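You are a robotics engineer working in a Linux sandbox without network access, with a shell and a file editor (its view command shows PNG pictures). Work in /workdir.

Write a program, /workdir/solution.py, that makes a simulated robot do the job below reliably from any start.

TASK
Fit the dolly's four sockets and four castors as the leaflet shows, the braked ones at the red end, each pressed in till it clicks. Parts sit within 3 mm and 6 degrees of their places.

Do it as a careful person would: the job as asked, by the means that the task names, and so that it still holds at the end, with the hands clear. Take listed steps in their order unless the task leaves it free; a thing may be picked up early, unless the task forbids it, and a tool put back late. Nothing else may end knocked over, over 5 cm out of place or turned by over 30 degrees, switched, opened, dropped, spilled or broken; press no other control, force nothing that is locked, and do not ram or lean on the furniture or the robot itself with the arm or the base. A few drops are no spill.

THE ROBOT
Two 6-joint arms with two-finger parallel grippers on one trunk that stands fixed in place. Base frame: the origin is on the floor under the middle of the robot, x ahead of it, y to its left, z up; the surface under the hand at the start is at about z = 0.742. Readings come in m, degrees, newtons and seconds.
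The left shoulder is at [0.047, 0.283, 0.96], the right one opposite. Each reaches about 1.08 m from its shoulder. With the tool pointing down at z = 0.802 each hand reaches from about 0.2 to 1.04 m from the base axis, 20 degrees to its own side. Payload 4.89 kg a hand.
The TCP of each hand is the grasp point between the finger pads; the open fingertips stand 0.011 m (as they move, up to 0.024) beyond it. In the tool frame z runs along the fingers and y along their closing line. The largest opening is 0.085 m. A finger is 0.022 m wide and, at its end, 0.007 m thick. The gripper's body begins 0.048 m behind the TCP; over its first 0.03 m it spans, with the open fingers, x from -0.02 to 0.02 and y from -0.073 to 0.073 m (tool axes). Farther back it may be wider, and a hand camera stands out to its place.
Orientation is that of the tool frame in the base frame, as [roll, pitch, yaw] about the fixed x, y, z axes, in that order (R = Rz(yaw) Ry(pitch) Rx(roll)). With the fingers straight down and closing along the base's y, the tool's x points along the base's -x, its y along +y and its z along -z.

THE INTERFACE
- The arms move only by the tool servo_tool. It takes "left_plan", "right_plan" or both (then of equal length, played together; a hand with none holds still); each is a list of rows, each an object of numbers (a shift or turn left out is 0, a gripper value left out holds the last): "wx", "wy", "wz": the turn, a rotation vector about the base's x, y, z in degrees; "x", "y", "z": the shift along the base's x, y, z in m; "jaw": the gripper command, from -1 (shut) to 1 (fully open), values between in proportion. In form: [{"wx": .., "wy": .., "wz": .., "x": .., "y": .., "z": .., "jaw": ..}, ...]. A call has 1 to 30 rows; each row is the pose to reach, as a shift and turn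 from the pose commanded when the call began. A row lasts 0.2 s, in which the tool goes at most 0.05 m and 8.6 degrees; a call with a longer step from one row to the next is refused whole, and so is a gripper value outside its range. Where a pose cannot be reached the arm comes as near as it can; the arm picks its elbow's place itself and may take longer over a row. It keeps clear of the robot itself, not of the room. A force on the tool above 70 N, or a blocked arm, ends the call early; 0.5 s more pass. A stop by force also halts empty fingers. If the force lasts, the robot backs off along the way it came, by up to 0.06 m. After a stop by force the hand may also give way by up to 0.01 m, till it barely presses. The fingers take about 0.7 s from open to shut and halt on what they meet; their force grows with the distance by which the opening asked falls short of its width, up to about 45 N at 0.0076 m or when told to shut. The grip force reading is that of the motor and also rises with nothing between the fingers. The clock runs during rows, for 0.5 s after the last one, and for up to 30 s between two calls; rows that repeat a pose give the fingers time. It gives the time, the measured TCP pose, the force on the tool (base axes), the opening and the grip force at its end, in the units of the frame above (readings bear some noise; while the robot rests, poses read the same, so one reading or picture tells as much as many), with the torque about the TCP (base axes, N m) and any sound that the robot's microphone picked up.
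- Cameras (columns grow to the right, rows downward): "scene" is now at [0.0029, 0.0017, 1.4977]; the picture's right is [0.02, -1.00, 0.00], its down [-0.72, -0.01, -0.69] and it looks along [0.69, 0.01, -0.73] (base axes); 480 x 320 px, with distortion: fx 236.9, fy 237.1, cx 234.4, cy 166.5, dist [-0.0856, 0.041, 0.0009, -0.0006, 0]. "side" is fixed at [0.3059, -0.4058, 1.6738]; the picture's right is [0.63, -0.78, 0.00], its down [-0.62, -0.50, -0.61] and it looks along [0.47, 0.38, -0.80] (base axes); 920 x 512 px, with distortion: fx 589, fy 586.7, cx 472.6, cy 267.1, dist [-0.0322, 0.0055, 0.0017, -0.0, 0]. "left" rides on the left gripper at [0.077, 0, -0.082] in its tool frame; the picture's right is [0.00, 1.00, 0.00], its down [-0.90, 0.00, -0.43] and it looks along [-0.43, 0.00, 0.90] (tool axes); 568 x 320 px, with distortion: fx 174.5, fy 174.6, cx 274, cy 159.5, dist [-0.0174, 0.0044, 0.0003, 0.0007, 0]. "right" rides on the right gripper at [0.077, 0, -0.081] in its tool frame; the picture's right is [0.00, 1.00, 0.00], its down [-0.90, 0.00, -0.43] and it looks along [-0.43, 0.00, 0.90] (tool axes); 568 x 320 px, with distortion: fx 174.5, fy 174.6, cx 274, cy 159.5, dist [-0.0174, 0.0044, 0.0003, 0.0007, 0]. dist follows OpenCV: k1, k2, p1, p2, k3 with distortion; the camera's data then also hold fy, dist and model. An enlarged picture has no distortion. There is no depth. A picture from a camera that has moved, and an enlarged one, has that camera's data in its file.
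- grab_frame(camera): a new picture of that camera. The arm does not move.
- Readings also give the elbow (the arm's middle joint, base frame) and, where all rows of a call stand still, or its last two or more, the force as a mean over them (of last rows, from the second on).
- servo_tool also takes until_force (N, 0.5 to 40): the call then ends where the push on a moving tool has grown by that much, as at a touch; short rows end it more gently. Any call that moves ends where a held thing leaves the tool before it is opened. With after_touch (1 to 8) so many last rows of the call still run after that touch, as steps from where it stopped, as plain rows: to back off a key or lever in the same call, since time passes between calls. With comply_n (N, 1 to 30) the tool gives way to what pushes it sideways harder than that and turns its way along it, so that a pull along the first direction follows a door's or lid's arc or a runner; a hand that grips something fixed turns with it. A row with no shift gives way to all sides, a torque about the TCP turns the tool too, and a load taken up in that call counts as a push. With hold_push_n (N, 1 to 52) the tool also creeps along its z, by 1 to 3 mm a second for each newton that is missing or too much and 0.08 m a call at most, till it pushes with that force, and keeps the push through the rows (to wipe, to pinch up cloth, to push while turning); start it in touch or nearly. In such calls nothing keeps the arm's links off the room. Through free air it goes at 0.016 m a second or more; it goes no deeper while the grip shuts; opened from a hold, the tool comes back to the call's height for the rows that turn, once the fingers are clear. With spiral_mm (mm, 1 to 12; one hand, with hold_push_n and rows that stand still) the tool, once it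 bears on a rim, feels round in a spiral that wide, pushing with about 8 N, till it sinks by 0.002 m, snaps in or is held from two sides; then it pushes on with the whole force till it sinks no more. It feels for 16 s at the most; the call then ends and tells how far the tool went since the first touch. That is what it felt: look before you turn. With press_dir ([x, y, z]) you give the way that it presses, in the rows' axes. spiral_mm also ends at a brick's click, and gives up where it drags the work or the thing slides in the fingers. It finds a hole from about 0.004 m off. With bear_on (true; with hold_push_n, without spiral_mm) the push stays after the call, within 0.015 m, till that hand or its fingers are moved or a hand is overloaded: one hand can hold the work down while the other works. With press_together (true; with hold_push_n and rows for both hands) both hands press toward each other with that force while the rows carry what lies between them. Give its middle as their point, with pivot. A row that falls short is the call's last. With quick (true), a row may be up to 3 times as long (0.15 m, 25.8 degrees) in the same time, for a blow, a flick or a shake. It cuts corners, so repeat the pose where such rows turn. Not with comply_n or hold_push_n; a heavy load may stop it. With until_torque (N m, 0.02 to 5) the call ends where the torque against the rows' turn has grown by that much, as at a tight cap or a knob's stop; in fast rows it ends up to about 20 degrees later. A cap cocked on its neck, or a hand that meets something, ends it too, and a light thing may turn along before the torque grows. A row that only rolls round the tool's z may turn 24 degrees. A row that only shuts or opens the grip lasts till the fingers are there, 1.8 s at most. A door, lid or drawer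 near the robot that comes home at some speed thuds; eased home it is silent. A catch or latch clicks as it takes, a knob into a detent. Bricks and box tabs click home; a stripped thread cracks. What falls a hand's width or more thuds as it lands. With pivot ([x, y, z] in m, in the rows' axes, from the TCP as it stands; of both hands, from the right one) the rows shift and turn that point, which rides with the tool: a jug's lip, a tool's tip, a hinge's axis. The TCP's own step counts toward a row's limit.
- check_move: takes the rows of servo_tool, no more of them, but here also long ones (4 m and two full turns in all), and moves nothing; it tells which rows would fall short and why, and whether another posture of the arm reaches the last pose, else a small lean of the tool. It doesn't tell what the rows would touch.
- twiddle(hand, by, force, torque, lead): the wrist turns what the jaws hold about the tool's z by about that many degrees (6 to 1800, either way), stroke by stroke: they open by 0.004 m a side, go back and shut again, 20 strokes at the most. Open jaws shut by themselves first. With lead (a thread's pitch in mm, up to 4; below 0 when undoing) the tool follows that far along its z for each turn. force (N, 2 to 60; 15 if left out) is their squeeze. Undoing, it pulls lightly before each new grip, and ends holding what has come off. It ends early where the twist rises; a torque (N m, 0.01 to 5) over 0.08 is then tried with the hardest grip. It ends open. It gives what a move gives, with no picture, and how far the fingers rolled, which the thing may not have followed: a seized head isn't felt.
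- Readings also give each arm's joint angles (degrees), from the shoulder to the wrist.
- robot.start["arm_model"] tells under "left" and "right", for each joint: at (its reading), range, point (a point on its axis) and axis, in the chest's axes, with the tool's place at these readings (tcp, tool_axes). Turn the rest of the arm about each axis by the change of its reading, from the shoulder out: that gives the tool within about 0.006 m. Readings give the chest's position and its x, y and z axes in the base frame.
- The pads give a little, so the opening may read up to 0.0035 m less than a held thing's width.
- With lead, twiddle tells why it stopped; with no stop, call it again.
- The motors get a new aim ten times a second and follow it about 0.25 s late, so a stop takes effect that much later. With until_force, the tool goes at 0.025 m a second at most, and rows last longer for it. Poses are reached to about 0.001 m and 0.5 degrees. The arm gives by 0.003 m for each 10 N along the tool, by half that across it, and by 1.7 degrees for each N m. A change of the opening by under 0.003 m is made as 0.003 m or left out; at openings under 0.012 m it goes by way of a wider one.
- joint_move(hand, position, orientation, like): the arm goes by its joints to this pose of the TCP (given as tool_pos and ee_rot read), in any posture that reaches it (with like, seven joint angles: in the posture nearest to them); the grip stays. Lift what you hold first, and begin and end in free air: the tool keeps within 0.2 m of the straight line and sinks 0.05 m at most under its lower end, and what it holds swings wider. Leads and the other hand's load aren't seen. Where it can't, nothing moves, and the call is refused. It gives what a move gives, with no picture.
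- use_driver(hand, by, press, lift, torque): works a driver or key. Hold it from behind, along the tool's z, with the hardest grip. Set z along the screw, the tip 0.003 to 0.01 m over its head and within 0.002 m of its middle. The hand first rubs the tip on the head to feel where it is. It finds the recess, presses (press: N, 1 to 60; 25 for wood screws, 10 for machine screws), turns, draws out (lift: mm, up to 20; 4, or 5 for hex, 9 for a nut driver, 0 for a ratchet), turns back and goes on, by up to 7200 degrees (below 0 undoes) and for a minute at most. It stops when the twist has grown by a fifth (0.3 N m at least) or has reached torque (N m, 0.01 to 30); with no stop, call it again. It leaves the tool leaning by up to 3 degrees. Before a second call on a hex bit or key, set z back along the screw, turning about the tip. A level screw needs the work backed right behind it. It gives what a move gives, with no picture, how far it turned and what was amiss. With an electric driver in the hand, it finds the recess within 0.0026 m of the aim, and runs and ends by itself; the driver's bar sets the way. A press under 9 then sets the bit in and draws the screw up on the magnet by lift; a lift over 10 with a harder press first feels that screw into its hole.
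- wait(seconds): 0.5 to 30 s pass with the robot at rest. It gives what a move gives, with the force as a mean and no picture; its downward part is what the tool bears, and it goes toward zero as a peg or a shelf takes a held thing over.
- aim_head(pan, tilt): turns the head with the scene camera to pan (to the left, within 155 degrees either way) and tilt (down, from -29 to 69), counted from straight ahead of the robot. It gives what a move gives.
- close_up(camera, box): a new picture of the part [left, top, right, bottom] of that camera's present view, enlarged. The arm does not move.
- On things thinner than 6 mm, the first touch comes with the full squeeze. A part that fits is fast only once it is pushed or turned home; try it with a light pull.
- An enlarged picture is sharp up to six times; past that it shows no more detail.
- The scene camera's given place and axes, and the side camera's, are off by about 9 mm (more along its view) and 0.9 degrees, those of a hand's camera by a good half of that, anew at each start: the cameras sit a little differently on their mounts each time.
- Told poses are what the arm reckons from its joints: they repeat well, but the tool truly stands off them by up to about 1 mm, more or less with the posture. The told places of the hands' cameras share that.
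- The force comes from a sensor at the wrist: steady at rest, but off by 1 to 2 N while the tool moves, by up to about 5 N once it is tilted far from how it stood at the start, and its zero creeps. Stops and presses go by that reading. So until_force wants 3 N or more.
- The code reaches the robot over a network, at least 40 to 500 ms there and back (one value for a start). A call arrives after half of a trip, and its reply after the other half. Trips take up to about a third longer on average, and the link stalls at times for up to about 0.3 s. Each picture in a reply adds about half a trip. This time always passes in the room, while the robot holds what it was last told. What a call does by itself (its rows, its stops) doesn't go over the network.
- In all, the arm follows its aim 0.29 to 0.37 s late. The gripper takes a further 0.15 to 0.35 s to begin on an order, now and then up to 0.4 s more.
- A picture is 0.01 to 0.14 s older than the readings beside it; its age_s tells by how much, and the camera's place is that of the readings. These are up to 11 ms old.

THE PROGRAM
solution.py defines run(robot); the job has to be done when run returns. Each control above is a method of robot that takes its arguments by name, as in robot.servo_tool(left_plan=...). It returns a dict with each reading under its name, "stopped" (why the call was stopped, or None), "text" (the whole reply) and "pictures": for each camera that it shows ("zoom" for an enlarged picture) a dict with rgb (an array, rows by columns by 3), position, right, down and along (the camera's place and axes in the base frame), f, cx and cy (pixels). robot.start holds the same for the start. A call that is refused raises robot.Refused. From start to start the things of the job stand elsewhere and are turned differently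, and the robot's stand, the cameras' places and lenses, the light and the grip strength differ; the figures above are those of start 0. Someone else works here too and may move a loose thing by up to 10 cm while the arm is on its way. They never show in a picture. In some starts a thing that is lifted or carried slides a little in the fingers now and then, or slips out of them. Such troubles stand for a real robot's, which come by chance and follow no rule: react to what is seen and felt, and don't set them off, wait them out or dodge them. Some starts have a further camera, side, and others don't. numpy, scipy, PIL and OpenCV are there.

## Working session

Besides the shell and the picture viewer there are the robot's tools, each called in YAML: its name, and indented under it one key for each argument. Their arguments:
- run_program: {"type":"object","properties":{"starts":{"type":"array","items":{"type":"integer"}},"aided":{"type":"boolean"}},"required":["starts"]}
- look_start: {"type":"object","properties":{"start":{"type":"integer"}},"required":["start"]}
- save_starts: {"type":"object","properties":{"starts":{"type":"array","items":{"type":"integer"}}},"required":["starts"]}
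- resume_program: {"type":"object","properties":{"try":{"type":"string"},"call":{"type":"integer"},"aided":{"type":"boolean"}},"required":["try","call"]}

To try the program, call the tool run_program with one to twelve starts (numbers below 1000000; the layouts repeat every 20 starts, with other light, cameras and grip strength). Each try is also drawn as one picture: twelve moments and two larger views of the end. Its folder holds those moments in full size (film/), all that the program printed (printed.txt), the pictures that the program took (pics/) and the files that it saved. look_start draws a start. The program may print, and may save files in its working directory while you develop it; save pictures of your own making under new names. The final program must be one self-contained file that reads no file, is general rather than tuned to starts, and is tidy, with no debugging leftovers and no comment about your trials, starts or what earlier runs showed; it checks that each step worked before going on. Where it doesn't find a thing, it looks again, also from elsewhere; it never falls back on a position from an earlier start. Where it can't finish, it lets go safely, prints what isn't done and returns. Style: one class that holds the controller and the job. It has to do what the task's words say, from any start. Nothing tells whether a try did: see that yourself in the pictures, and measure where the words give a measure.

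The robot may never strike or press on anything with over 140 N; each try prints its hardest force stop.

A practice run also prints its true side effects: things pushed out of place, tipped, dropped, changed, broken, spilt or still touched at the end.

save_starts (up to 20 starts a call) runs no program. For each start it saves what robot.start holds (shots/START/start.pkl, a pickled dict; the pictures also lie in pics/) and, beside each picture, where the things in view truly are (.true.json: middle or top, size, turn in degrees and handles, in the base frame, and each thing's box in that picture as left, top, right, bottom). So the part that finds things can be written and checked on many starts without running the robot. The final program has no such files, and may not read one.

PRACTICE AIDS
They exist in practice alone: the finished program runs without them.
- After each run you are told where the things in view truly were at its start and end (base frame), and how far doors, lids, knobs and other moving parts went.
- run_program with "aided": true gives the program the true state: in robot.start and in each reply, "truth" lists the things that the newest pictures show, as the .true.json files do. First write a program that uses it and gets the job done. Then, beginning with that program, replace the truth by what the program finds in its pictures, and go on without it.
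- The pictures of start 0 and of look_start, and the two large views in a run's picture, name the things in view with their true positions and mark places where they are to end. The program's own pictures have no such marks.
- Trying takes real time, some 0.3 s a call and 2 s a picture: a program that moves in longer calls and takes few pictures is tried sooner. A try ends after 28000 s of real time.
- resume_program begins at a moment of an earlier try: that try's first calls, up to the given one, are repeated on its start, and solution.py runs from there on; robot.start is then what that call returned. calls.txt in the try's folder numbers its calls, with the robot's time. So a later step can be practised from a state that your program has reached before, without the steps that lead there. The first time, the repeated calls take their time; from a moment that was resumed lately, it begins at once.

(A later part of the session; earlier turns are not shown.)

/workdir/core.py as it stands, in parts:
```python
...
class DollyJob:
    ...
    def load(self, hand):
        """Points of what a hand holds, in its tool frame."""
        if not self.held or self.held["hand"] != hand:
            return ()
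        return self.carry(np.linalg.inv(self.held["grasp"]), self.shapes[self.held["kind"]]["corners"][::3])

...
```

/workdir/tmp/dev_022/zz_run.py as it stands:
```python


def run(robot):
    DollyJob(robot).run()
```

View /workdir/runs/029_start2096/film.png

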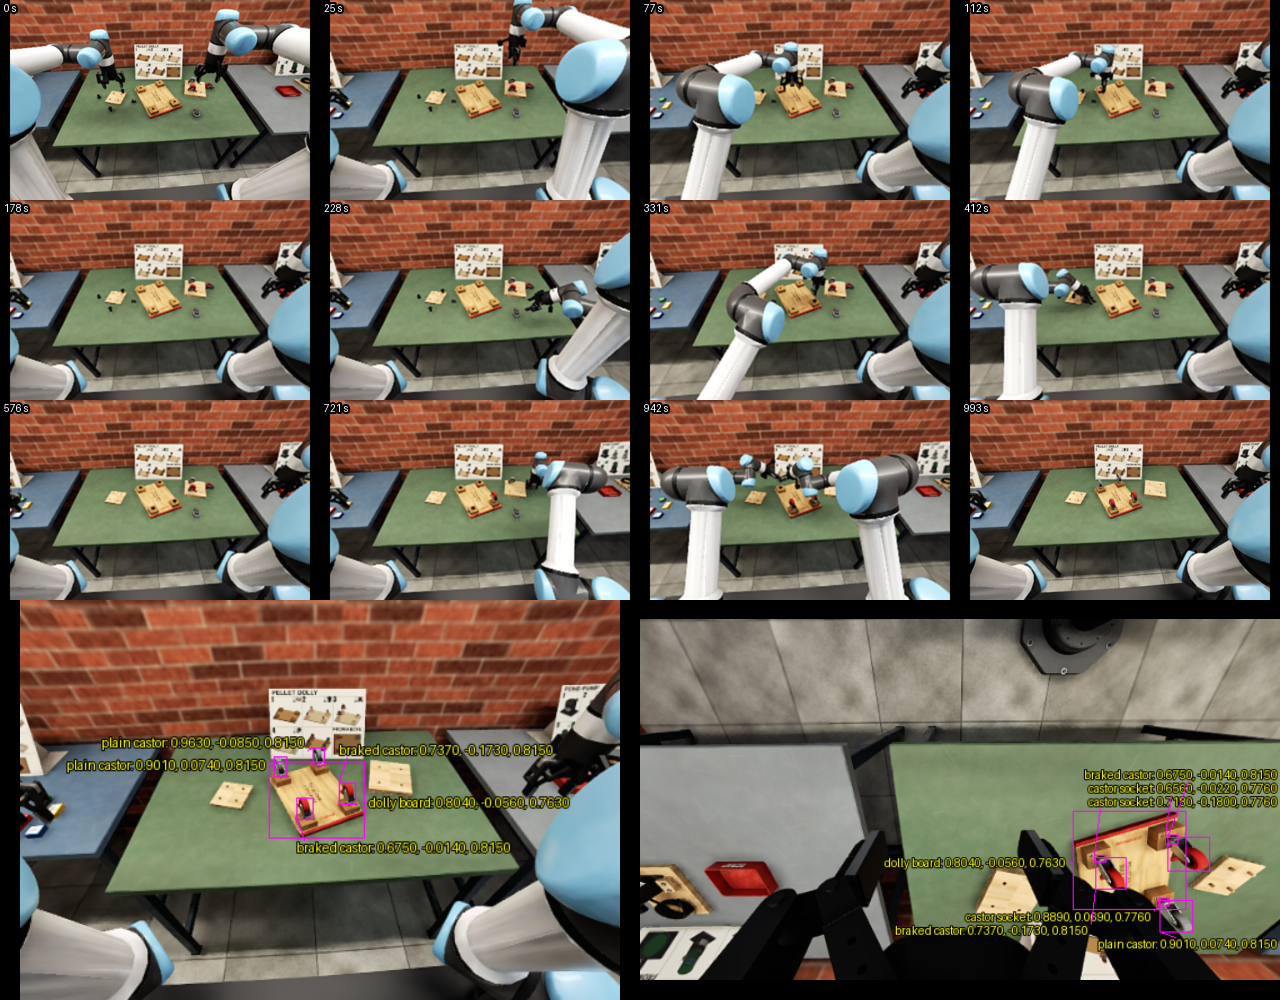

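```bash
cd /workdir && cat runs/029_start2096/calls.txt | head -130 | awk '{printf "%s:%s:%s  ", $1,$2,substr($4,1,5)} NR%8==0{print ""}'; echo; python3 - <<'E'
import glob,json
F=sorted(glob.glob('runs/029_start2096/pics/*_zoom.json'),key=lambda f:int(f.split('/')[-1].split('_')[0]))
C=[l.split() for l in open('runs/029_start2096/calls.txt') if 'close_up' in l]
for f,c in list(zip(F,C))[:62]:
    j=json.load(open(f)); print(c[0],c[1],f.split('/')[-1],[round(x,3) for x in j['position']])
E
```

```text
1:3.0:servo  2:7.0:servo  3:7.3:close  4:10.1:servo  5:10.4:close  6:13.1:servo  7:13.4:close  8:18.4:servo  
9:22.2:servo  10:22.6:close  11:25.3:servo  12:25.6:close  13:28.4:servo  14:28.8:close  15:44.0:servo  16:44.4:close  
17:46.8:servo  18:47.1:close  19:51.7:servo  20:52.0:close  21:54.4:servo  22:54.8:close  23:58.9:servo  24:62.4:servo  
25:62.8:close  26:65.5:servo  27:65.8:close  28:71.2:servo  29:76.7:servo  30:77.0:close  31:79.4:servo  32:79.7:close  
33:84.3:servo  34:84.6:close  35:87.0:servo  36:87.3:close  37:91.4:servo  38:95.0:servo  39:95.3:close  40:98.0:servo  
41:98.3:close  42:112.0:servo  43:112.3:close  44:115.8:servo  45:116.1:close  46:120.9:servo  47:121.2:close  48:130.4:servo  
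49:130.8:close  50:136.6:servo  51:136.8:close  52:142.1:servo  53:146.8:servo  54:147.1:close  55:155.1:servo  56:155.4:close  
57:159.2:servo  58:162.6:servo  59:162.9:close  60:167.4:servo  61:167.7:close  62:177.8:servo  63:182.1:servo  64:182.4:close  
65:186.0:servo  66:189.3:servo  67:189.6:close  68:193.8:servo  69:194.1:close  70:202.1:servo  71:202.4:close  72:206.0:servo  
73:209.4:servo  74:209.7:close  75:213.9:servo  76:214.3:close  77:223.9:servo  78:224.2:close  79:227.7:servo  80:227.9:close  
81:232.9:servo  82:233.2:close  83:244.4:servo  84:244.7:close  85:249.1:servo  86:249.4:close  87:253.1:servo  88:256.4:servo  
89:256.7:close  90:267.0:servo  91:270.9:servo  92:271.1:close  93:276.5:servo  94:276.8:close  95:281.3:servo  96:281.6:close  
97:291.0:servo  98:291.4:close  99:293.1:servo  100:296.8:servo  101:298.5:servo  102:300.3:servo  103:305.0:servo  104:309.5:servo  
105:314.6:servo  106:314.9:close  107:320.1:servo  108:320.5:close  109:322.7:servo  110:325.3:servo  111:327.1:servo  112:329.0:servo  
113:331.4:servo  114:331.6:close  115:333.4:servo  116:335.8:servo  117:337.4:servo  118:339.0:servo  119:340.5:servo  120:342.0:servo  
121:343.6:servo  122:345.4:servo  123:350.0:servo  124:353.6:servo  125:354.0:close  126:355.7:servo  127:359.3:servo  128:361.7:servo  
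129:363.4:servo  130:367.4:servo  
3 7.3 004_zoom.json [0.72, 0.414, 1.19]
5 10.4 006_zoom.json [0.721, 0.174, 1.189]
7 13.4 009_zoom.json [0.72, -0.066, 1.189]
10 22.6 013_zoom.json [0.718, -0.412, 1.189]
12 25.6 016_zoom.json [0.719, -0.173, 1.19]
14 28.8 018_zoom.json [0.719, 0.068, 1.189]
16 44.4 021_zoom.json [0.655, -0.021, 0.985]
18 47.1 023_zoom.json [0.492, -0.022, 0.896]
20 52.0 026_zoom.json [0.658, -0.149, 0.936]
22 54.8 028_zoom.json [0.657, 0.013, 0.981]
25 62.8 032_zoom.json [0.656, 0.074, 0.982]
27 65.8 035_zoom.json [0.656, 0.033, 0.977]
30 77.0 040_zoom.json [0.654, -0.019, 0.984]
32 79.7 042_zoom.json [0.491, -0.02, 0.898]
34 84.6 045_zoom.json [0.657, -0.15, 0.936]
36 87.3 047_zoom.json [0.656, 0.014, 0.982]
39 95.3 051_zoom.json [0.655, 0.075, 0.982]
41 98.3 054_zoom.json [0.656, 0.034, 0.977]
43 112.3 057_zoom.json [0.776, 0.103, 0.968]
45 116.1 059_zoom.json [0.776, 0.287, 0.896]
47 121.2 062_zoom.json [0.609, 0.13, 0.896]
49 130.8 065_zoom.json [0.72, 0.405, 0.933]
51 136.8 067_zoom.json [0.953, 0.461, 0.928]
54 147.1 071_zoom.json [0.836, 0.238, 0.895]
56 155.4 074_zoom.json [0.867, 0.161, 0.983]
59 162.9 077_zoom.json [0.794, 0.356, 0.913]
61 167.7 080_zoom.json [0.729, 0.136, 0.914]
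64 182.4 084_zoom.json [0.843, -0.388, 1.015]
67 189.6 088_zoom.json [0.765, -0.203, 0.951]
69 194.1 090_zoom.json [0.953, -0.278, 0.98]
71 202.4 093_zoom.json [0.995, -0.332, 1.022]
74 209.7 096_zoom.json [0.787, -0.358, 0.96]
76 214.3 099_zoom.json [0.942, -0.535, 0.937]
78 224.2 101_zoom.json [0.608, -0.293, 0.966]
80 227.9 104_zoom.json [0.517, -0.451, 0.897]
82 233.2 106_zoom.json [0.46, -0.236, 0.897]
84 244.7 109_zoom.json [0.899, -0.528, 0.967]
86 249.4 111_zoom.json [0.818, -0.395, 0.898]
89 256.7 114_zoom.json [0.817, -0.667, 0.896]
92 271.1 118_zoom.json [0.669, 0.337, 0.963]
94 276.8 120_zoom.json [0.607, 0.151, 0.896]
96 281.6 123_zoom.json [0.83, 0.203, 0.895]
98 291.4 125_zoom.json [0.723, 0.213, 0.937]
106 314.9 135_zoom.json [0.84, -0.393, 0.922]
108 320.5 137_zoom.json [0.767, -0.118, 0.947]
114 331.6 144_zoom.json [0.758, -0.111, 0.953]
125 354.0 156_zoom.json [0.819, 0.154, 0.952]
133 376.5 165_zoom.json [0.779, -0.235, 0.922]
135 381.9 167_zoom.json [0.704, 0.04, 0.947]
141 392.6 174_zoom.json [0.696, 0.047, 0.952]
149 406.9 182_zoom.json [0.777, 0.291, 0.854]
157 429.2 191_zoom.json [0.737, -0.21, 0.922]
159 434.5 194_zoom.json [0.946, -0.073, 0.973]
167 455.9 202_zoom.json [0.867, -0.136, 0.936]
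176 479.1 212_zoom.json [0.903, 0.567, 0.831]
182 493.6 219_zoom.json [0.551, 0.053, 0.926]
188 504.2 225_zoom.json [0.554, 0.111, 0.97]
190 509.3 227_zoom.json [0.408, 0.026, 0.895]
192 513.7 230_zoom.json [0.629, -0.04, 0.895]
194 522.1 232_zoom.json [0.571, 0.094, 0.938]
202 543.5 241_zoom.json [0.788, -0.1, 0.905]
204 549.4 243_zoom.json [0.817, 0.171, 0.832]
```

```bash
cd /workdir && python3 - <<'E'
import glob,json
F=sorted(glob.glob('runs/029_start2096/pics/*_zoom.json'),key=lambda f:int(f.split('/')[-1].split('_')[0]))
C=[l.split() for l in open('runs/029_start2096/calls.txt') if 'close_up' in l]
for f,c in list(zip(F,C))[62:]:
    j=json.load(open(f)); print(c[0],c[1],f.split('/')[-1],[round(x,3) for x in j['position']])
E
tail -n +200 runs/029_start2096/calls.txt | awk '{printf "%s:%s:%s  ", $1,$2,substr($4,1,5)} NR%8==0{print ""}'; ls runs/029_start2096/pics | tail -20
```

```text
210 561.0 249_zoom.json [0.805, 0.119, 0.935]
218 580.7 258_zoom.json [0.859, -0.263, 0.961]
225 600.7 265_zoom.json [0.614, 0.05, 0.952]
227 606.5 267_zoom.json [0.655, -0.203, 0.967]
239 631.3 280_zoom.json [0.805, -0.513, 0.922]
245 646.3 287_zoom.json [0.615, 0.34, 1.183]
247 649.4 289_zoom.json [0.613, 0.101, 1.183]
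249 652.5 291_zoom.json [0.614, -0.14, 1.182]
252 661.8 294_zoom.json [0.619, -0.343, 1.18]
254 664.9 296_zoom.json [0.62, -0.104, 1.18]
256 668.1 298_zoom.json [0.62, 0.136, 1.181]
258 685.0 301_zoom.json [0.898, -0.438, 1.025]
261 692.3 304_zoom.json [0.735, -0.557, 0.96]
263 696.8 306_zoom.json [0.932, -0.588, 0.989]
266 715.6 309_zoom.json [0.959, -0.522, 0.92]
273 736.7 317_zoom.json [0.532, 0.053, 0.906]
280 754.8 324_zoom.json [0.574, 0.108, 0.971]
282 758.6 326_zoom.json [0.41, 0.026, 0.899]
284 763.4 329_zoom.json [0.475, 0.246, 0.898]
286 775.0 331_zoom.json [0.564, 0.067, 0.938]
293 794.2 338_zoom.json [0.458, -0.131, 0.953]
295 798.9 340_zoom.json [0.599, 0.089, 0.866]
301 813.2 347_zoom.json [0.603, -0.06, 0.985]
313 845.4 359_zoom.json [0.838, -0.301, 0.937]
320 865.2 367_zoom.json [0.75, 0.046, 0.953]
322 871.1 369_zoom.json [0.962, -0.184, 0.951]
328 884.6 375_zoom.json [0.845, -0.099, 0.959]
342 919.3 390_zoom.json [0.477, -0.204, 0.812]
350 942.5 399_zoom.json [0.685, -0.043, 0.954]
352 948.2 401_zoom.json [0.896, 0.093, 1.007]
362 968.5 411_zoom.json [0.802, 0.007, 0.958]
200:537.5:servo  201:543.1:servo  202:543.5:close  203:549.1:servo  204:549.4:close  205:551.8:servo  206:554.3:servo  207:555.8:servo  
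208:557.8:servo  209:560.7:servo  210:561.0:close  211:562.7:servo  212:565.3:servo  213:566.9:servo  214:568.3:servo  215:570.1:servo  
216:575.9:servo  217:580.4:servo  218:580.7:close  219:582.6:servo  220:586.2:servo  221:588.6:servo  222:590.3:servo  223:595.1:servo  
224:600.4:servo  225:600.7:close  226:606.2:servo  227:606.5:close  228:609.1:servo  229:611.4:servo  230:613.0:servo  231:615.2:servo  
232:616.5:servo  233:618.1:servo  234:619.6:servo  235:621.3:servo  236:623.1:servo  237:625.0:servo  238:630.9:servo  239:631.3:close  
240:633.1:servo  241:636.0:servo  242:637.7:servo  243:642.1:servo  244:646.0:servo  245:646.3:close  246:649.1:servo  247:649.4:close  
248:652.2:servo  249:652.5:close  250:657.6:servo  251:661.5:servo  252:661.8:close  253:664.6:servo  254:664.9:close  255:667.7:servo  
256:668.1:close  257:684.7:servo  258:685.0:close  259:688.7:servo  260:692.0:servo  261:692.3:close  262:696.4:servo  263:696.8:close  
264:709.9:servo  265:715.2:servo  266:715.6:close  267:717.4:servo  268:721.0:servo  269:723.4:servo  270:725.1:servo  271:730.8:servo  
272:736.3:servo  273:736.7:close  274:738.8:servo  275:741.2:servo  276:743.0:servo  277:744.8:servo  278:750.3:servo  279:754.6:servo  
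280:754.8:close  281:758.2:servo  282:758.6:close  283:763.0:servo  284:763.4:close  285:774.6:servo  286:775.0:close  287:776.8:servo  
288:780.3:servo  289:782.7:servo  290:784.4:servo  291:789.5:servo  292:793.8:servo  293:794.2:close  294:798.6:servo  295:798.9:close  
296:801.4:servo  297:804.2:servo  298:806.0:servo  299:807.8:servo  300:812.9:servo  301:813.2:close  302:814.9:servo  303:818.5:servo  
304:820.2:servo  305:822.2:servo  306:823.7:servo  307:825.3:servo  308:826.8:servo  309:829.0:servo  310:830.8:servo  311:840.4:servo  
312:845.1:servo  313:845.4:close  314:847.1:servo  315:850.7:servo  316:853.1:servo  317:854.9:servo  318:859.3:servo  319:864.9:servo  
320:865.2:close  321:870.8:servo  322:871.1:close  323:873.6:servo  324:876.4:servo  325:878.0:servo  326:879.9:servo  327:884.3:servo  
328:884.6:close  329:886.4:servo  330:890.0:servo  331:891.7:servo  332:893.8:servo  333:895.3:servo  334:896.8:servo  335:898.4:servo  
336:899.9:servo  337:902.0:servo  338:903.7:servo  339:911.3:servo  340:915.3:servo  341:919.0:servo  342:919.3:close  343:921.1:servo  
344:924.7:servo  345:927.1:servo  346:928.9:servo  347:933.0:servo  348:936.9:servo  349:942.2:servo  350:942.5:close  351:948.0:servo  
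352:948.2:close  353:950.7:servo  354:953.0:servo  355:954.6:servo  356:956.2:servo  357:957.8:servo  358:960.0:servo  359:961.5:servo  
360:963.3:servo  361:968.2:servo  362:968.5:close  363:970.2:servo  364:973.8:servo  365:975.5:servo  366:977.6:servo  367:978.9:servo  
368:980.4:servo  369:982.0:servo  370:983.5:servo  371:985.5:servo  372:987.4:servo  373:992.9:servo  340_zoom.json
340_zoom.png
347_zoom.json
347_zoom.png
359_zoom.json
359_zoom.png
367_zoom.json
367_zoom.png
369_zoom.json
369_zoom.png
375_zoom.json
375_zoom.png
390_zoom.json
390_zoom.png
399_zoom.json
399_zoom.png
401_zoom.json
401_zoom.png
411_zoom.json
411_zoom.png
```

```bash
cd /workdir && python3 - <<'E'
import cv2,numpy as np
ims=[cv2.imread(f'runs/029_start2096/pics/{n}_zoom.png') for n in ('280','301','304','309')]
cv2.imwrite('tmp/a.png',np.vstack([np.hstack(ims[:2]),np.hstack(ims[2:])]))
print(ims[0].shape)
E
cat > solution.py <<'E'
def run(robot):
    print(robot.start["text"])
E
```

```text
(319, 568, 3)
```

View /workdir/tmp/a.png

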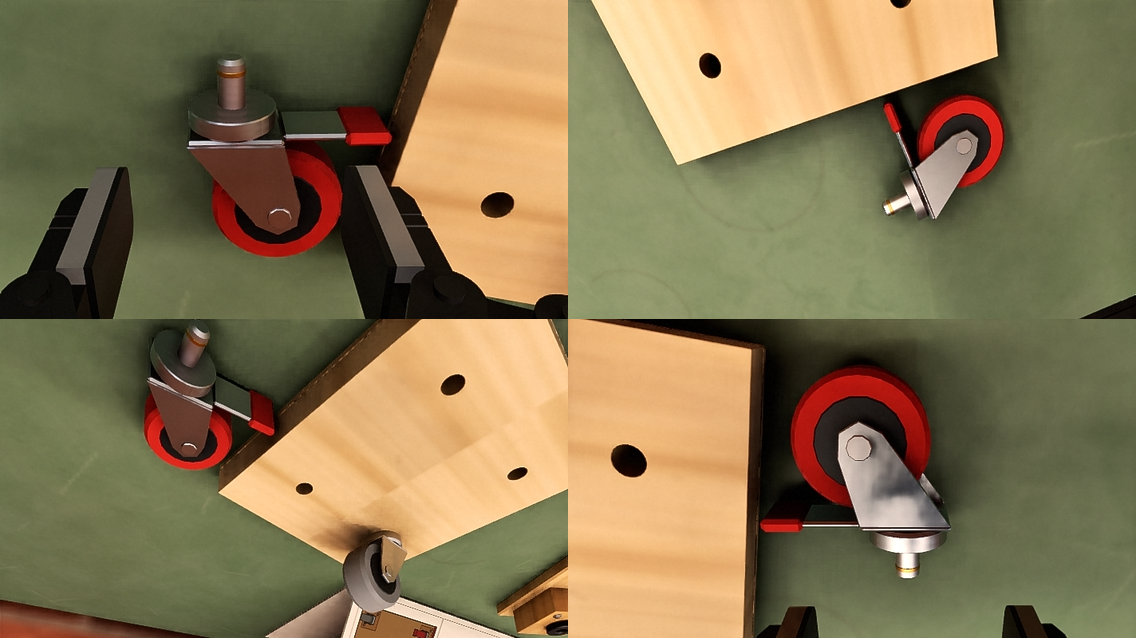

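resume_program:
  try: "029_start2096"
  call: 241

```text
start 2096: the program ran to its end; ended at 636 s after 0 calls; force stops 1, the hardest at 70 N; side effects: dl castor2 is still touched; picture: runs/031_start2096/film.png
truly, at the start (base frame, m): dolly board middle [0.804, -0.056, 0.763], turned 21.0 degrees; castor socket middle [0.694, 0.284, 0.758], turned -111.0 degrees; castor socket middle [0.841, 0.402, 0.758], turned 32.0 degrees; castor socket middle [0.771, 0.12, 0.753], turned 141.0 degrees; castor socket middle [0.869, 0.212, 0.773], turned -26.0 degrees; braked castor middle [0.841, -0.344, 0.789], turned -104.0 degrees; braked castor middle [0.907, -0.513, 0.756], turned 86.0 degrees; plain castor middle [0.944, -0.362, 0.789], turned -104.0 degrees; plain castor middle [0.625, -0.328, 0.757], turned -131.0 degrees; socket holder middle [0.825, 0.264, 0.756], turned -105.0 degrees
truly, at the end (base frame, m): dolly board middle [0.805, -0.056, 0.763], turned 21.0 degrees; castor socket middle [0.719, -0.181, 0.776], turned 11.0 degrees; castor socket middle [0.89, 0.068, 0.776], turned 162.0 degrees; castor socket middle [0.952, -0.09, 0.776], turned -54.0 degrees; castor socket middle [0.657, -0.022, 0.776], turned 157.0 degrees; braked castor middle [0.737, -0.173, 0.815], turned 21.0 degrees; braked castor middle [0.907, -0.513, 0.756], turned 86.0 degrees; plain castor middle [0.944, -0.362, 0.789], turned -104.0 degrees; plain castor middle [0.625, -0.328, 0.757], turned -131.0 degrees; castor holder middle [0.886, -0.38, 0.754], turned -104.0 degrees
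t: 636.0
left_tool_pos: [0.4308, 0.5699, 1.0801]
left_ee_rot: [-179.8, 0.1, 179.9]
left_contact_force: [0.2, -0.2, 0.2]
left_ft_torque: [0.04, 0.03, -0.01]
left_grip_width: 0.0852
left_grasp_force: 0.1
left_joint angles: [-41.7, -15.3, 0.0, 112.3, 96.9, 89.9, -41.8]
left_elbow: [-0.019, 0.34, 1.37]
right_tool_pos: [0.8814, -0.5266, 0.7884]
right_ee_rot: [-175.9, -1.0, 176.4]
right_contact_force: [-0.4, -0.1, 1.4]
right_ft_torque: [0.03, -0.07, 0.03]
right_grip_width: 0.054
right_grasp_force: 0.4
right_joint angles: [-15.5, 58.0, 0.0, 55.3, 113.2, 94.2, -11.9]
right_elbow: [0.4089, -0.509, 1.1851]
right joints allow a turn about the tool's z of: [180.0, -160.0]
chest position: [-0.0002, 0.0002, 0.96]
chest axes: [[1.0, 0.0, 0.0], [0.0, 1.0, 0.0], [0.0, 0.0, 1.0]]
head pan, tilt: [-3.7, 45.1]
stops so far: 1, the hardest at 70 N
stopped in row 10 (right hand): the force on the tool changed by as much as was asked; the commanded pose now lies on the row's line, as far along as the tool got
```

resume_program:
  try: "029_start2096"
  call: 240

```text
start 2096: the program ran to its end; ended at 633 s after 0 calls; force stops 1, the hardest at 70 N; side effects: none; picture: runs/032_start2096/film.png
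truly, at the start (base frame, m): dolly board middle [0.804, -0.056, 0.763], turned 21.0 degrees; castor socket middle [0.694, 0.284, 0.758], turned -111.0 degrees; castor socket middle [0.841, 0.402, 0.758], turned 32.0 degrees; castor socket middle [0.771, 0.12, 0.753], turned 141.0 degrees; castor socket middle [0.869, 0.212, 0.773], turned -26.0 degrees; braked castor middle [0.841, -0.344, 0.789], turned -104.0 degrees; braked castor middle [0.907, -0.513, 0.756], turned 86.0 degrees; plain castor middle [0.944, -0.362, 0.789], turned -104.0 degrees; plain castor middle [0.625, -0.328, 0.757], turned -131.0 degrees; socket holder middle [0.825, 0.264, 0.756], turned -105.0 degrees
truly, at the end (base frame, m): dolly board middle [0.805, -0.056, 0.763], turned 21.0 degrees; castor socket middle [0.719, -0.181, 0.776], turned 11.0 degrees; castor socket middle [0.89, 0.068, 0.776], turned 162.0 degrees; castor socket middle [0.952, -0.09, 0.776], turned -54.0 degrees; castor socket middle [0.657, -0.022, 0.776], turned 157.0 degrees; braked castor middle [0.737, -0.173, 0.815], turned 21.0 degrees; braked castor middle [0.907, -0.513, 0.756], turned 86.0 degrees; plain castor middle [0.944, -0.362, 0.789], turned -104.0 degrees; plain castor middle [0.625, -0.328, 0.757], turned -131.0 degrees; castor holder middle [0.886, -0.38, 0.754], turned -104.0 degrees
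t: 633.1
left_tool_pos: [0.4309, 0.5698, 1.0801]
left_ee_rot: [-179.8, 0.1, 179.9]
left_contact_force: [0.2, -0.5, 0.3]
left_ft_torque: [0.07, 0.02, 0.0]
left_grip_width: 0.0852
left_grasp_force: 0.1
left_joint angles: [-41.7, -15.3, 0.0, 112.3, 96.9, 89.8, -41.8]
left_elbow: [-0.019, 0.34, 1.37]
right_tool_pos: [0.8809, -0.5249, 0.815]
right_ee_rot: [-175.8, -1.0, 175.8]
right_contact_force: [0.3, -0.2, -0.2]
right_ft_torque: [0.04, 0.03, 0.01]
right_grip_width: 0.054
right_grasp_force: 0.1
right_joint angles: [-15.3, 56.3, 0.0, 54.4, 110.6, 94.3, -11.2]
right_elbow: [0.4029, -0.507, 1.1961]
right joints allow a turn about the tool's z of: [180.0, -160.0]
chest position: [-0.0002, 0.0002, 0.96]
chest axes: [[1.0, 0.0, 0.0], [0.0, 1.0, 0.0], [0.0, 0.0, 1.0]]
head pan, tilt: [-3.7, 45.1]
stops so far: 1, the hardest at 70 N
```

```bash
cd /workdir && cat > solution.py <<'E'
def run(robot):
    print("\n".join(l for l in robot.start["text"].split("\n") if not l.startswith(("chest", "head", "left_joint", "right_joint", "left_elbow", "right_elbow"))))
E
sed -n 107,240p runs/029_start2096/calls.txt | awk '{printf "%s:%s:%s  ", $1,$2,substr($4,1,5)} NR%8==0{print ""}'
```

```text
107:320.1:servo  108:320.5:close  109:322.7:servo  110:325.3:servo  111:327.1:servo  112:329.0:servo  113:331.4:servo  114:331.6:close  
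115:333.4:servo  116:335.8:servo  117:337.4:servo  118:339.0:servo  119:340.5:servo  120:342.0:servo  121:343.6:servo  122:345.4:servo  
123:350.0:servo  124:353.6:servo  125:354.0:close  126:355.7:servo  127:359.3:servo  128:361.7:servo  129:363.4:servo  130:367.4:servo  
131:370.9:servo  132:376.2:servo  133:376.5:close  134:381.7:servo  135:381.9:close  136:384.4:servo  137:387.0:servo  138:388.5:servo  
139:390.5:servo  140:392.3:servo  141:392.6:close  142:394.3:servo  143:396.8:servo  144:398.4:servo  145:399.9:servo  146:401.4:servo  
147:403.2:servo  148:406.6:servo  149:406.9:close  150:408.6:servo  151:412.2:servo  152:414.0:servo  153:415.8:servo  154:420.1:servo  
155:424.0:servo  156:428.9:servo  157:429.2:close  158:434.2:servo  159:434.5:close  160:436.8:servo  161:439.3:servo  162:440.8:servo  
163:442.6:servo  164:446.5:servo  165:449.9:servo  166:455.6:servo  167:455.9:close  168:457.6:servo  169:460.0:servo  170:461.6:servo  
171:463.2:servo  172:464.7:servo  173:466.5:servo  174:473.9:servo  175:478.8:servo  176:479.1:close  177:480.8:servo  178:484.3:servo  
179:486.0:servo  180:487.8:servo  181:493.3:servo  182:493.6:close  183:495.5:servo  184:497.9:servo  185:499.4:servo  186:501.2:servo  
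187:503.9:servo  188:504.2:close  189:509.0:servo  190:509.3:close  191:513.4:servo  192:513.7:close  193:521.8:servo  194:522.1:close  
195:523.8:servo  196:527.3:servo  197:529.0:servo  198:530.8:servo  199:534.2:servo  200:537.5:servo  201:543.1:servo  202:543.5:close  
203:549.1:servo  204:549.4:close  205:551.8:servo  206:554.3:servo  207:555.8:servo  208:557.8:servo  209:560.7:servo  210:561.0:close  
211:562.7:servo  212:565.3:servo  213:566.9:servo  214:568.3:servo  215:570.1:servo  216:575.9:servo  217:580.4:servo  218:580.7:close  
219:582.6:servo  220:586.2:servo  221:588.6:servo  222:590.3:servo  223:595.1:servo  224:600.4:servo  225:600.7:close  226:606.2:servo  
227:606.5:close  228:609.1:servo  229:611.4:servo  230:613.0:servo  231:615.2:servo  232:616.5:servo  233:618.1:servo  234:619.6:servo  
235:621.3:servo  236:623.1:servo  237:625.0:servo  238:630.9:servo  239:631.3:close  240:633.1:servo  
```

resume_program:
  try: "029_start2096"
  call: 217

```text
start 2096: the program ran to its end; ended at 581 s after 0 calls; force stops 1, the hardest at 70 N; side effects: none; picture: runs/033_start2096/film.png
truly, at the start (base frame, m): dolly board middle [0.804, -0.056, 0.763], turned 21.0 degrees; castor socket middle [0.694, 0.284, 0.758], turned -111.0 degrees; castor socket middle [0.841, 0.402, 0.758], turned 32.0 degrees; castor socket middle [0.771, 0.12, 0.753], turned 141.0 degrees; castor socket middle [0.869, 0.212, 0.773], turned -26.0 degrees; braked castor middle [0.841, -0.344, 0.789], turned -104.0 degrees; braked castor middle [0.907, -0.513, 0.756], turned 86.0 degrees; plain castor middle [0.944, -0.362, 0.789], turned -104.0 degrees; plain castor middle [0.625, -0.328, 0.757], turned -131.0 degrees; socket holder middle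 [0.825, 0.264, 0.756], turned -105.0 degrees
truly, at the end (base frame, m): dolly board middle [0.804, -0.056, 0.763], turned 21.0 degrees; castor socket middle [0.719, -0.181, 0.776], turned 11.0 degrees; castor socket middle [0.89, 0.068, 0.776], turned 162.0 degrees; castor socket middle [0.952, -0.09, 0.776], turned -54.0 degrees; castor socket middle [0.657, -0.022, 0.776], turned 157.0 degrees; braked castor middle [0.841, -0.344, 0.789], turned -104.0 degrees; braked castor middle [0.907, -0.513, 0.756], turned 86.0 degrees; plain castor middle [0.944, -0.362, 0.789], turned -104.0 degrees; plain castor middle [0.625, -0.328, 0.757], turned -131.0 degrees; castor holder middle [0.886, -0.38, 0.754], turned -104.0 degrees; dolly leaflet middle [1.146, -0.095, 0.875], turned -94.0 degrees
t: 580.4
left_tool_pos: [0.4301, 0.57, 1.08]
left_ee_rot: [180.0, -0.2, 179.9]
left_contact_force: [0.0, -0.6, 0.2]
left_ft_torque: [0.08, 0.01, 0.0]
left_grip_width: 0.0
left_grasp_force: 48.9
right_tool_pos: [0.8426, -0.3345, 0.876]
right_ee_rot: [179.6, -2.8, 76.1]
right_contact_force: [-0.1, -0.4, -0.4]
right_ft_torque: [0.06, -0.03, 0.0]
right_grip_width: 0.0499
right_grasp_force: 0.1
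right joints allow a turn about the tool's z of: [70.0, -270.0]
stops so far: 1, the hardest at 70 N
```

resume_program:
  try: "029_start2096"
  call: 146

```text
start 2096: the program ran to its end; ended at 402 s after 0 calls; force stops 0; side effects: dl socket4 is still touched; picture: runs/034_start2096/film.png
truly, at the start (base frame, m): dolly board middle [0.804, -0.056, 0.763], turned 21.0 degrees; castor socket middle [0.694, 0.284, 0.758], turned -111.0 degrees; castor socket middle [0.841, 0.402, 0.758], turned 32.0 degrees; castor socket middle [0.771, 0.12, 0.753], turned 141.0 degrees; castor socket middle [0.869, 0.212, 0.773], turned -26.0 degrees; braked castor middle [0.841, -0.344, 0.789], turned -104.0 degrees; braked castor middle [0.907, -0.513, 0.756], turned 86.0 degrees; plain castor middle [0.944, -0.362, 0.789], turned -104.0 degrees; plain castor middle [0.625, -0.328, 0.757], turned -131.0 degrees; socket holder middle [0.825, 0.264, 0.756], turned -105.0 degrees
truly, at the end (base frame, m): dolly board middle [0.804, -0.056, 0.763], turned 21.0 degrees; castor socket middle [0.718, -0.181, 0.776], turned 11.0 degrees; castor socket middle [0.841, 0.402, 0.758], turned 32.0 degrees; castor socket middle [0.771, 0.12, 0.753], turned 141.0 degrees; castor socket middle [0.657, -0.022, 0.776], turned 157.0 degrees; braked castor middle [0.841, -0.344, 0.789], turned -104.0 degrees; braked castor middle [0.907, -0.513, 0.756], turned 86.0 degrees; plain castor middle [0.944, -0.362, 0.789], turned -104.0 degrees; plain castor middle [0.625, -0.328, 0.757], turned -131.0 degrees; socket holder middle [0.825, 0.264, 0.756], turned -105.0 degrees; castor holder middle [0.886, -0.38, 0.754], turned -104.0 degrees
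t: 401.4
left_tool_pos: [0.6574, -0.0205, 0.8161]
left_ee_rot: [179.9, 0.1, 60.0]
left_contact_force: [-0.3, 0.1, 2.7]
left_ft_torque: [0.03, 0.01, 0.0]
left_grip_width: 0.0
left_grasp_force: 51.5
right_tool_pos: [0.4299, -0.5701, 1.0805]
right_ee_rot: [179.6, 0.1, 180.0]
right_contact_force: [0.5, -0.2, -0.2]
right_ft_torque: [0.05, 0.07, 0.01]
right_grip_width: 0.0852
right_grasp_force: 0.1
left joints allow a turn about the tool's z of: [80.0, -270.0]
```

resume_program:
  try: "029_start2096"
  call: 171

```text
start 2096: the program ran to its end; ended at 463 s after 0 calls; force stops 0; side effects: dl socket3 is still touched; picture: runs/035_start2096/film.png
truly, at the start (base frame, m): dolly board middle [0.804, -0.056, 0.763], turned 21.0 degrees; castor socket middle [0.694, 0.284, 0.758], turned -111.0 degrees; castor socket middle [0.841, 0.402, 0.758], turned 32.0 degrees; castor socket middle [0.771, 0.12, 0.753], turned 141.0 degrees; castor socket middle [0.869, 0.212, 0.773], turned -26.0 degrees; braked castor middle [0.841, -0.344, 0.789], turned -104.0 degrees; braked castor middle [0.907, -0.513, 0.756], turned 86.0 degrees; plain castor middle [0.944, -0.362, 0.789], turned -104.0 degrees; plain castor middle [0.625, -0.328, 0.757], turned -131.0 degrees; socket holder middle [0.825, 0.264, 0.756], turned -105.0 degrees
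truly, at the end (base frame, m): dolly board middle [0.804, -0.056, 0.763], turned 21.0 degrees; castor socket middle [0.719, -0.181, 0.776], turned 11.0 degrees; castor socket middle [0.841, 0.402, 0.758], turned 32.0 degrees; castor socket middle [0.952, -0.09, 0.776], turned -54.0 degrees; castor socket middle [0.657, -0.022, 0.776], turned 157.0 degrees; braked castor middle [0.841, -0.344, 0.789], turned -104.0 degrees; braked castor middle [0.907, -0.513, 0.756], turned 86.0 degrees; plain castor middle [0.944, -0.362, 0.789], turned -104.0 degrees; plain castor middle [0.625, -0.328, 0.757], turned -131.0 degrees; dolly leaflet middle [1.146, -0.095, 0.875], turned -94.0 degrees; castor holder middle [0.886, -0.38, 0.754], turned -104.0 degrees; socket holder middle [0.825, 0.264, 0.756], turned -105.0 degrees
t: 463.2
left_tool_pos: [0.4292, 0.5701, 1.08]
left_ee_rot: [-179.9, 0.0, -179.8]
left_contact_force: [0.3, -0.4, 0.1]
left_ft_torque: [0.08, 0.04, 0.0]
left_grip_width: 0.0499
left_grasp_force: 0.1
right_tool_pos: [0.9475, -0.0905, 0.8179]
right_ee_rot: [-179.9, 12.3, -150.0]
right_contact_force: [-4.4, -0.9, 20.4]
right_ft_torque: [-0.11, 0.27, -0.04]
right_grip_width: 0.0
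right_grasp_force: 52.0
right joints allow a turn about the tool's z of: [190.0, -150.0]
heard: snap
```

resume_program:
  try: "029_start2096"
  call: 204

```text
start 2096: the program ran to its end; ended at 550 s after 0 calls; force stops 0; side effects: dl socket2 is still touched; picture: runs/036_start2096/film.png
truly, at the start (base frame, m): dolly board middle [0.804, -0.056, 0.763], turned 21.0 degrees; castor socket middle [0.694, 0.284, 0.758], turned -111.0 degrees; castor socket middle [0.841, 0.402, 0.758], turned 32.0 degrees; castor socket middle [0.771, 0.12, 0.753], turned 141.0 degrees; castor socket middle [0.869, 0.212, 0.773], turned -26.0 degrees; braked castor middle [0.841, -0.344, 0.789], turned -104.0 degrees; braked castor middle [0.907, -0.513, 0.756], turned 86.0 degrees; plain castor middle [0.944, -0.362, 0.789], turned -104.0 degrees; plain castor middle [0.625, -0.328, 0.757], turned -131.0 degrees; socket holder middle [0.825, 0.264, 0.756], turned -105.0 degrees
truly, at the end (base frame, m): dolly board middle [0.804, -0.056, 0.763], turned 21.0 degrees; castor socket middle [0.719, -0.181, 0.776], turned 11.0 degrees; castor socket middle [0.89, 0.071, 0.835], turned 163.0 degrees; castor socket middle [0.952, -0.09, 0.776], turned -54.0 degrees; castor socket middle [0.657, -0.022, 0.776], turned 157.0 degrees; braked castor middle [0.841, -0.344, 0.789], turned -104.0 degrees; braked castor middle [0.907, -0.513, 0.756], turned 86.0 degrees; plain castor middle [0.944, -0.362, 0.789], turned -104.0 degrees; plain castor middle [0.625, -0.328, 0.757], turned -131.0 degrees; socket holder middle [0.825, 0.264, 0.756], turned -105.0 degrees; dolly leaflet middle [1.146, -0.095, 0.875], turned -94.0 degrees
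1.76 times; it has an f, cx and cy of its own
```

resume_program:
  try: "029_start2096"
  call: 214

```text
start 2096: the program ran to its end; ended at 568 s after 0 calls; force stops 1, the hardest at 70 N; side effects: dl socket2 is still touched; picture: runs/037_start2096/film.png
truly, at the start (base frame, m): dolly board middle [0.804, -0.056, 0.763], turned 21.0 degrees; castor socket middle [0.694, 0.284, 0.758], turned -111.0 degrees; castor socket middle [0.841, 0.402, 0.758], turned 32.0 degrees; castor socket middle [0.771, 0.12, 0.753], turned 141.0 degrees; castor socket middle [0.869, 0.212, 0.773], turned -26.0 degrees; braked castor middle [0.841, -0.344, 0.789], turned -104.0 degrees; braked castor middle [0.907, -0.513, 0.756], turned 86.0 degrees; plain castor middle [0.944, -0.362, 0.789], turned -104.0 degrees; plain castor middle [0.625, -0.328, 0.757], turned -131.0 degrees; socket holder middle [0.825, 0.264, 0.756], turned -105.0 degrees
truly, at the end (base frame, m): dolly board middle [0.804, -0.056, 0.763], turned 21.0 degrees; castor socket middle [0.719, -0.181, 0.776], turned 11.0 degrees; castor socket middle [0.89, 0.068, 0.776], turned 162.0 degrees; castor socket middle [0.952, -0.09, 0.776], turned -54.0 degrees; castor socket middle [0.657, -0.022, 0.776], turned 157.0 degrees; braked castor middle [0.841, -0.344, 0.789], turned -104.0 degrees; braked castor middle [0.907, -0.513, 0.756], turned 86.0 degrees; plain castor middle [0.944, -0.362, 0.789], turned -104.0 degrees; plain castor middle [0.625, -0.328, 0.757], turned -131.0 degrees; socket holder middle [0.825, 0.264, 0.756], turned -105.0 degrees; dolly leaflet middle [1.146, -0.095, 0.875], turned -94.0 degrees
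t: 568.3
left_tool_pos: [0.8849, 0.0731, 0.8179]
left_ee_rot: [180.0, 12.0, 150.0]
left_contact_force: [-0.6, -0.6, 1.9]
left_ft_torque: [0.13, 0.08, 0.01]
left_grip_width: 0.0
left_grasp_force: 48.9
right_tool_pos: [0.4299, -0.5696, 1.0799]
right_ee_rot: [179.9, 0.3, -179.8]
right_contact_force: [0.1, 0.1, -0.3]
right_ft_torque: [-0.01, 0.0, 0.01]
right_grip_width: 0.0852
right_grasp_force: 0.1
left joints allow a turn about the tool's z of: [150.0, -190.0]
heard: snap
stops so far: 1, the hardest at 70 N
stopped in row 3 (left hand): the force on the tool passed its limit at 70 N (the readings are from after the stop); the commanded pose is now the measured one
```

```bash
cd /workdir && ./build.sh zz_run.py && cmp solution.py tmp/solution_024.py && echo restored; cat build.sh tmp/p2.py dev/off.py dev/sub.py; grep -n "worktop" dev/p25_search.py; sed -n '/def find_worktop/,/^    def [a-z_]*(self.*/p' dev/p25_search.py | head -70; ls runs/02[023]*/marks.pkl
```

```text
restored
#!/bin/bash
# build.sh [extra dev files]  -> solution.py
cd /workdir/dev; cat p[0-9][0-9]_*.py > ../core.py; cat ../core.py "$@" > ../solution.py
import sys,copy; sys.path.insert(0,'/workdir/dev')
from off import *
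def load(run):
    d=mk(int(run.split('start')[1])); M=pickle.load(open(f'/workdir/runs/{run}/marks.pkl','rb')); st=M[min(M)]
    for k,v in st.items(): setattr(d,k,v)
    d.worktop=d.slab(st['worktop'][:len(st['worktop'])//2,:2]); return d
def sim(d):
    out=[];at={h:d.pose(d.DOWN,[0.43,0.57*s,1.08]) for h,s in d.SIDE.items()};rest=dict(at);d.tool=lambda h:at[h]
    for it in range(24):
        if not d.undone(): break
        try:
            m=d.next_move(d.undone()[0][0]);th=m['thing'];tb=d.grasps[th['kind']];h=m['hand']
            T=th['pose']@m['grasp'];T2=m['place']@m['place grasp']
            out.append('%s%s%.0f%s'%(th['kind'][0],h[0].upper(),m['cost'],'' if m['last'] else '~' if m['hole'] is not None else '_'))
            at[h]=rest[h]; d.route(h,d.backed(T,.07),m['opening'])
            if not (m['hole'] is not None and m['hole']==d.hole_of(th)):
                at[h]=d.raised(T,.045); keep=d.things; d.things=d.others(th); d.held={'hand':h,'kind':th['kind'],'grasp':m['place grasp']}
                try: d.route(h,d.raised(T2,.05),tb['width'][m['number']])
                finally: d.held=None; d.things=keep
            th['pose']=m['place'] if m['hole'] is not None else d.raised(m['place'],-d.GAP)
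            at[h]=d.backed(T2,.06); d.route(h,rest[h],m['release'])
        except RuntimeError as e: out.append('!'+str(e)); break
        if m['last']: th['fitted']=True;th['pose']=d.home(th['kind'],m['hole']);d.fitted[th['kind'],m['hole']]=th
    return ' '.join(out)
if __name__=='__main__':
  for run in sys.argv[1:]:
    t=time.time(); d=load(run); print(run,d.board['pose'][:2,3].round(2),sim(d),round(time.time()-t),flush=True)
import numpy as np, cv2, pickle, glob, sys, time, json
from scipy.spatial.transform import Rotation
sys.path.insert(0,'/workdir')
np.set_printoptions(precision=4,suppress=True,linewidth=170)
from core import DollyJob
def mk(start=0):
    class R: pass
    R.Refused=KeyError;R.start=pickle.load(open(f'/workdir/shots/{start%20}/start.pkl','rb'));return DollyJob(R)
def views(d,run):
    L=pickle.load(open(f'/workdir/runs/{run}/log.pkl','rb'))
    F=sorted(glob.glob(f'/workdir/runs/{run}/pics/*_zoom.png'),key=lambda f:int(f.split('/')[-1].split('_')[0]));F=F[len(F)-len(L):]
    for v,f in zip(L,F):
        rgb=cv2.imread(f)[...,::-1].astype('f4')
        v['image']=cv2.GaussianBlur(rgb,(0,0),.7);v['screens']=[(d.hand_shape(v['width']),v['tool'])] if 'tool' in v else []
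    return L
def draw(d,items,view,screens=(),k=1):
    im=cv2.resize(np.clip(view['image'],0,255).astype('u1'),None,fx=k,fy=k,interpolation=cv2.INTER_CUBIC)
    for shape,pose in items:
        o=d.outline(shape,pose,view,screens)
        for p in o[1]: cv2.circle(im,tuple(int(round(16*((v+.5)*k-.5))) for v in p),14 if k>1 else 10,(0,255,255),-1,cv2.LINE_AA,4)
    cv2.putText(im,str(view.get('n','')),(2,12),0,.45,(255,0,255))
    return im
def sheet(ims,out,cols):
    H=max(i.shape[0] for i in ims);W=max(i.shape[1] for i in ims)
    M=np.zeros((H*((len(ims)+cols-1)//cols),W*cols,3),'u1')
    for k,i in enumerate(ims): M[k//cols*H:k//cols*H+i.shape[0],k%cols*W:k%cols*W+i.shape[1]]=i
    cv2.imwrite(out,M[...,::-1])
def sub(f,a,b):
    p='/workdir/dev/'+f; s=open(p).read(); assert s.count(a)==1,(f,a,s.count(a)); open(p,'w').write(s.replace(a,b))
25:        seen = self.silhouette(view, [(self.worktop, np.eye(4))]) & ~self.silhouette(view, view["screens"], 6)
151:    def find_worktop(self, views):
153:        self.worktop = self.slab(cv2.boxPoints((self.AREA.mean(0), self.AREA[1] - self.AREA[0], 0)))
161:            self.worktop = self.slab(cv2.approxPolyDP(cv2.convexHull(np.float32(grid[largest, :2])), 0.006, True)[:, 0])
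163:    def on_worktop(self, places):
165:        sides = self.worktop["planes"][2:]
180:        likeness = total / count * (self.on_worktop(grid[:, :, :1]) > 0.012)
    def find_worktop(self, views):
        """The table's top, as the hull of its colour in the views."""
        self.worktop = self.slab(cv2.boxPoints((self.AREA.mean(0), self.AREA[1] - self.AREA[0], 0)))
        (near, right), (far, left) = self.AREA
        grid = np.moveaxis(np.mgrid[near:far:0.005, right:left:0.005, self.TABLE:1], 0, -1)[:, :, 0]
        paint = self.PAINTS.index("green")
        green = np.max([self.sample(view, self.odds(view, [])[..., paint], grid)[0] for view in views], 0)
        patches = ndimage.label(ndimage.binary_opening(green > 0.7, iterations=3))[0]
        largest = patches == 1 + np.argmax(np.bincount(patches.ravel(), minlength=2)[1:])
        if largest.mean() > 0.1:
            self.worktop = self.slab(cv2.approxPolyDP(cv2.convexHull(np.float32(grid[largest, :2])), 0.006, True)[:, 0])

    def on_worktop(self, places):
runs/020_start302/marks.pkl
runs/020_start303/marks.pkl
runs/020_start305/marks.pkl
runs/020_start306/marks.pkl
runs/020_start307/marks.pkl
runs/020_start308/marks.pkl
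runs/020_start309/marks.pkl
runs/020_start311/marks.pkl
runs/020_start312/marks.pkl
runs/020_start313/marks.pkl
runs/020_start314/marks.pkl
runs/020_start315/marks.pkl
runs/022_start500/marks.pkl
runs/022_start501/marks.pkl
runs/022_start503/marks.pkl
runs/022_start504/marks.pkl
runs/022_start509/marks.pkl
runs/022_start510/marks.pkl
runs/022_start512/marks.pkl
runs/022_start514/marks.pkl
runs/022_start516/marks.pkl
runs/022_start517/marks.pkl
runs/022_start518/marks.pkl
runs/022_start519/marks.pkl
runs/023_start518/marks.pkl
runs/023_start603/marks.pkl
runs/023_start604/marks.pkl
runs/023_start607/marks.pkl
runs/023_start609/marks.pkl
runs/023_start610/marks.pkl
```

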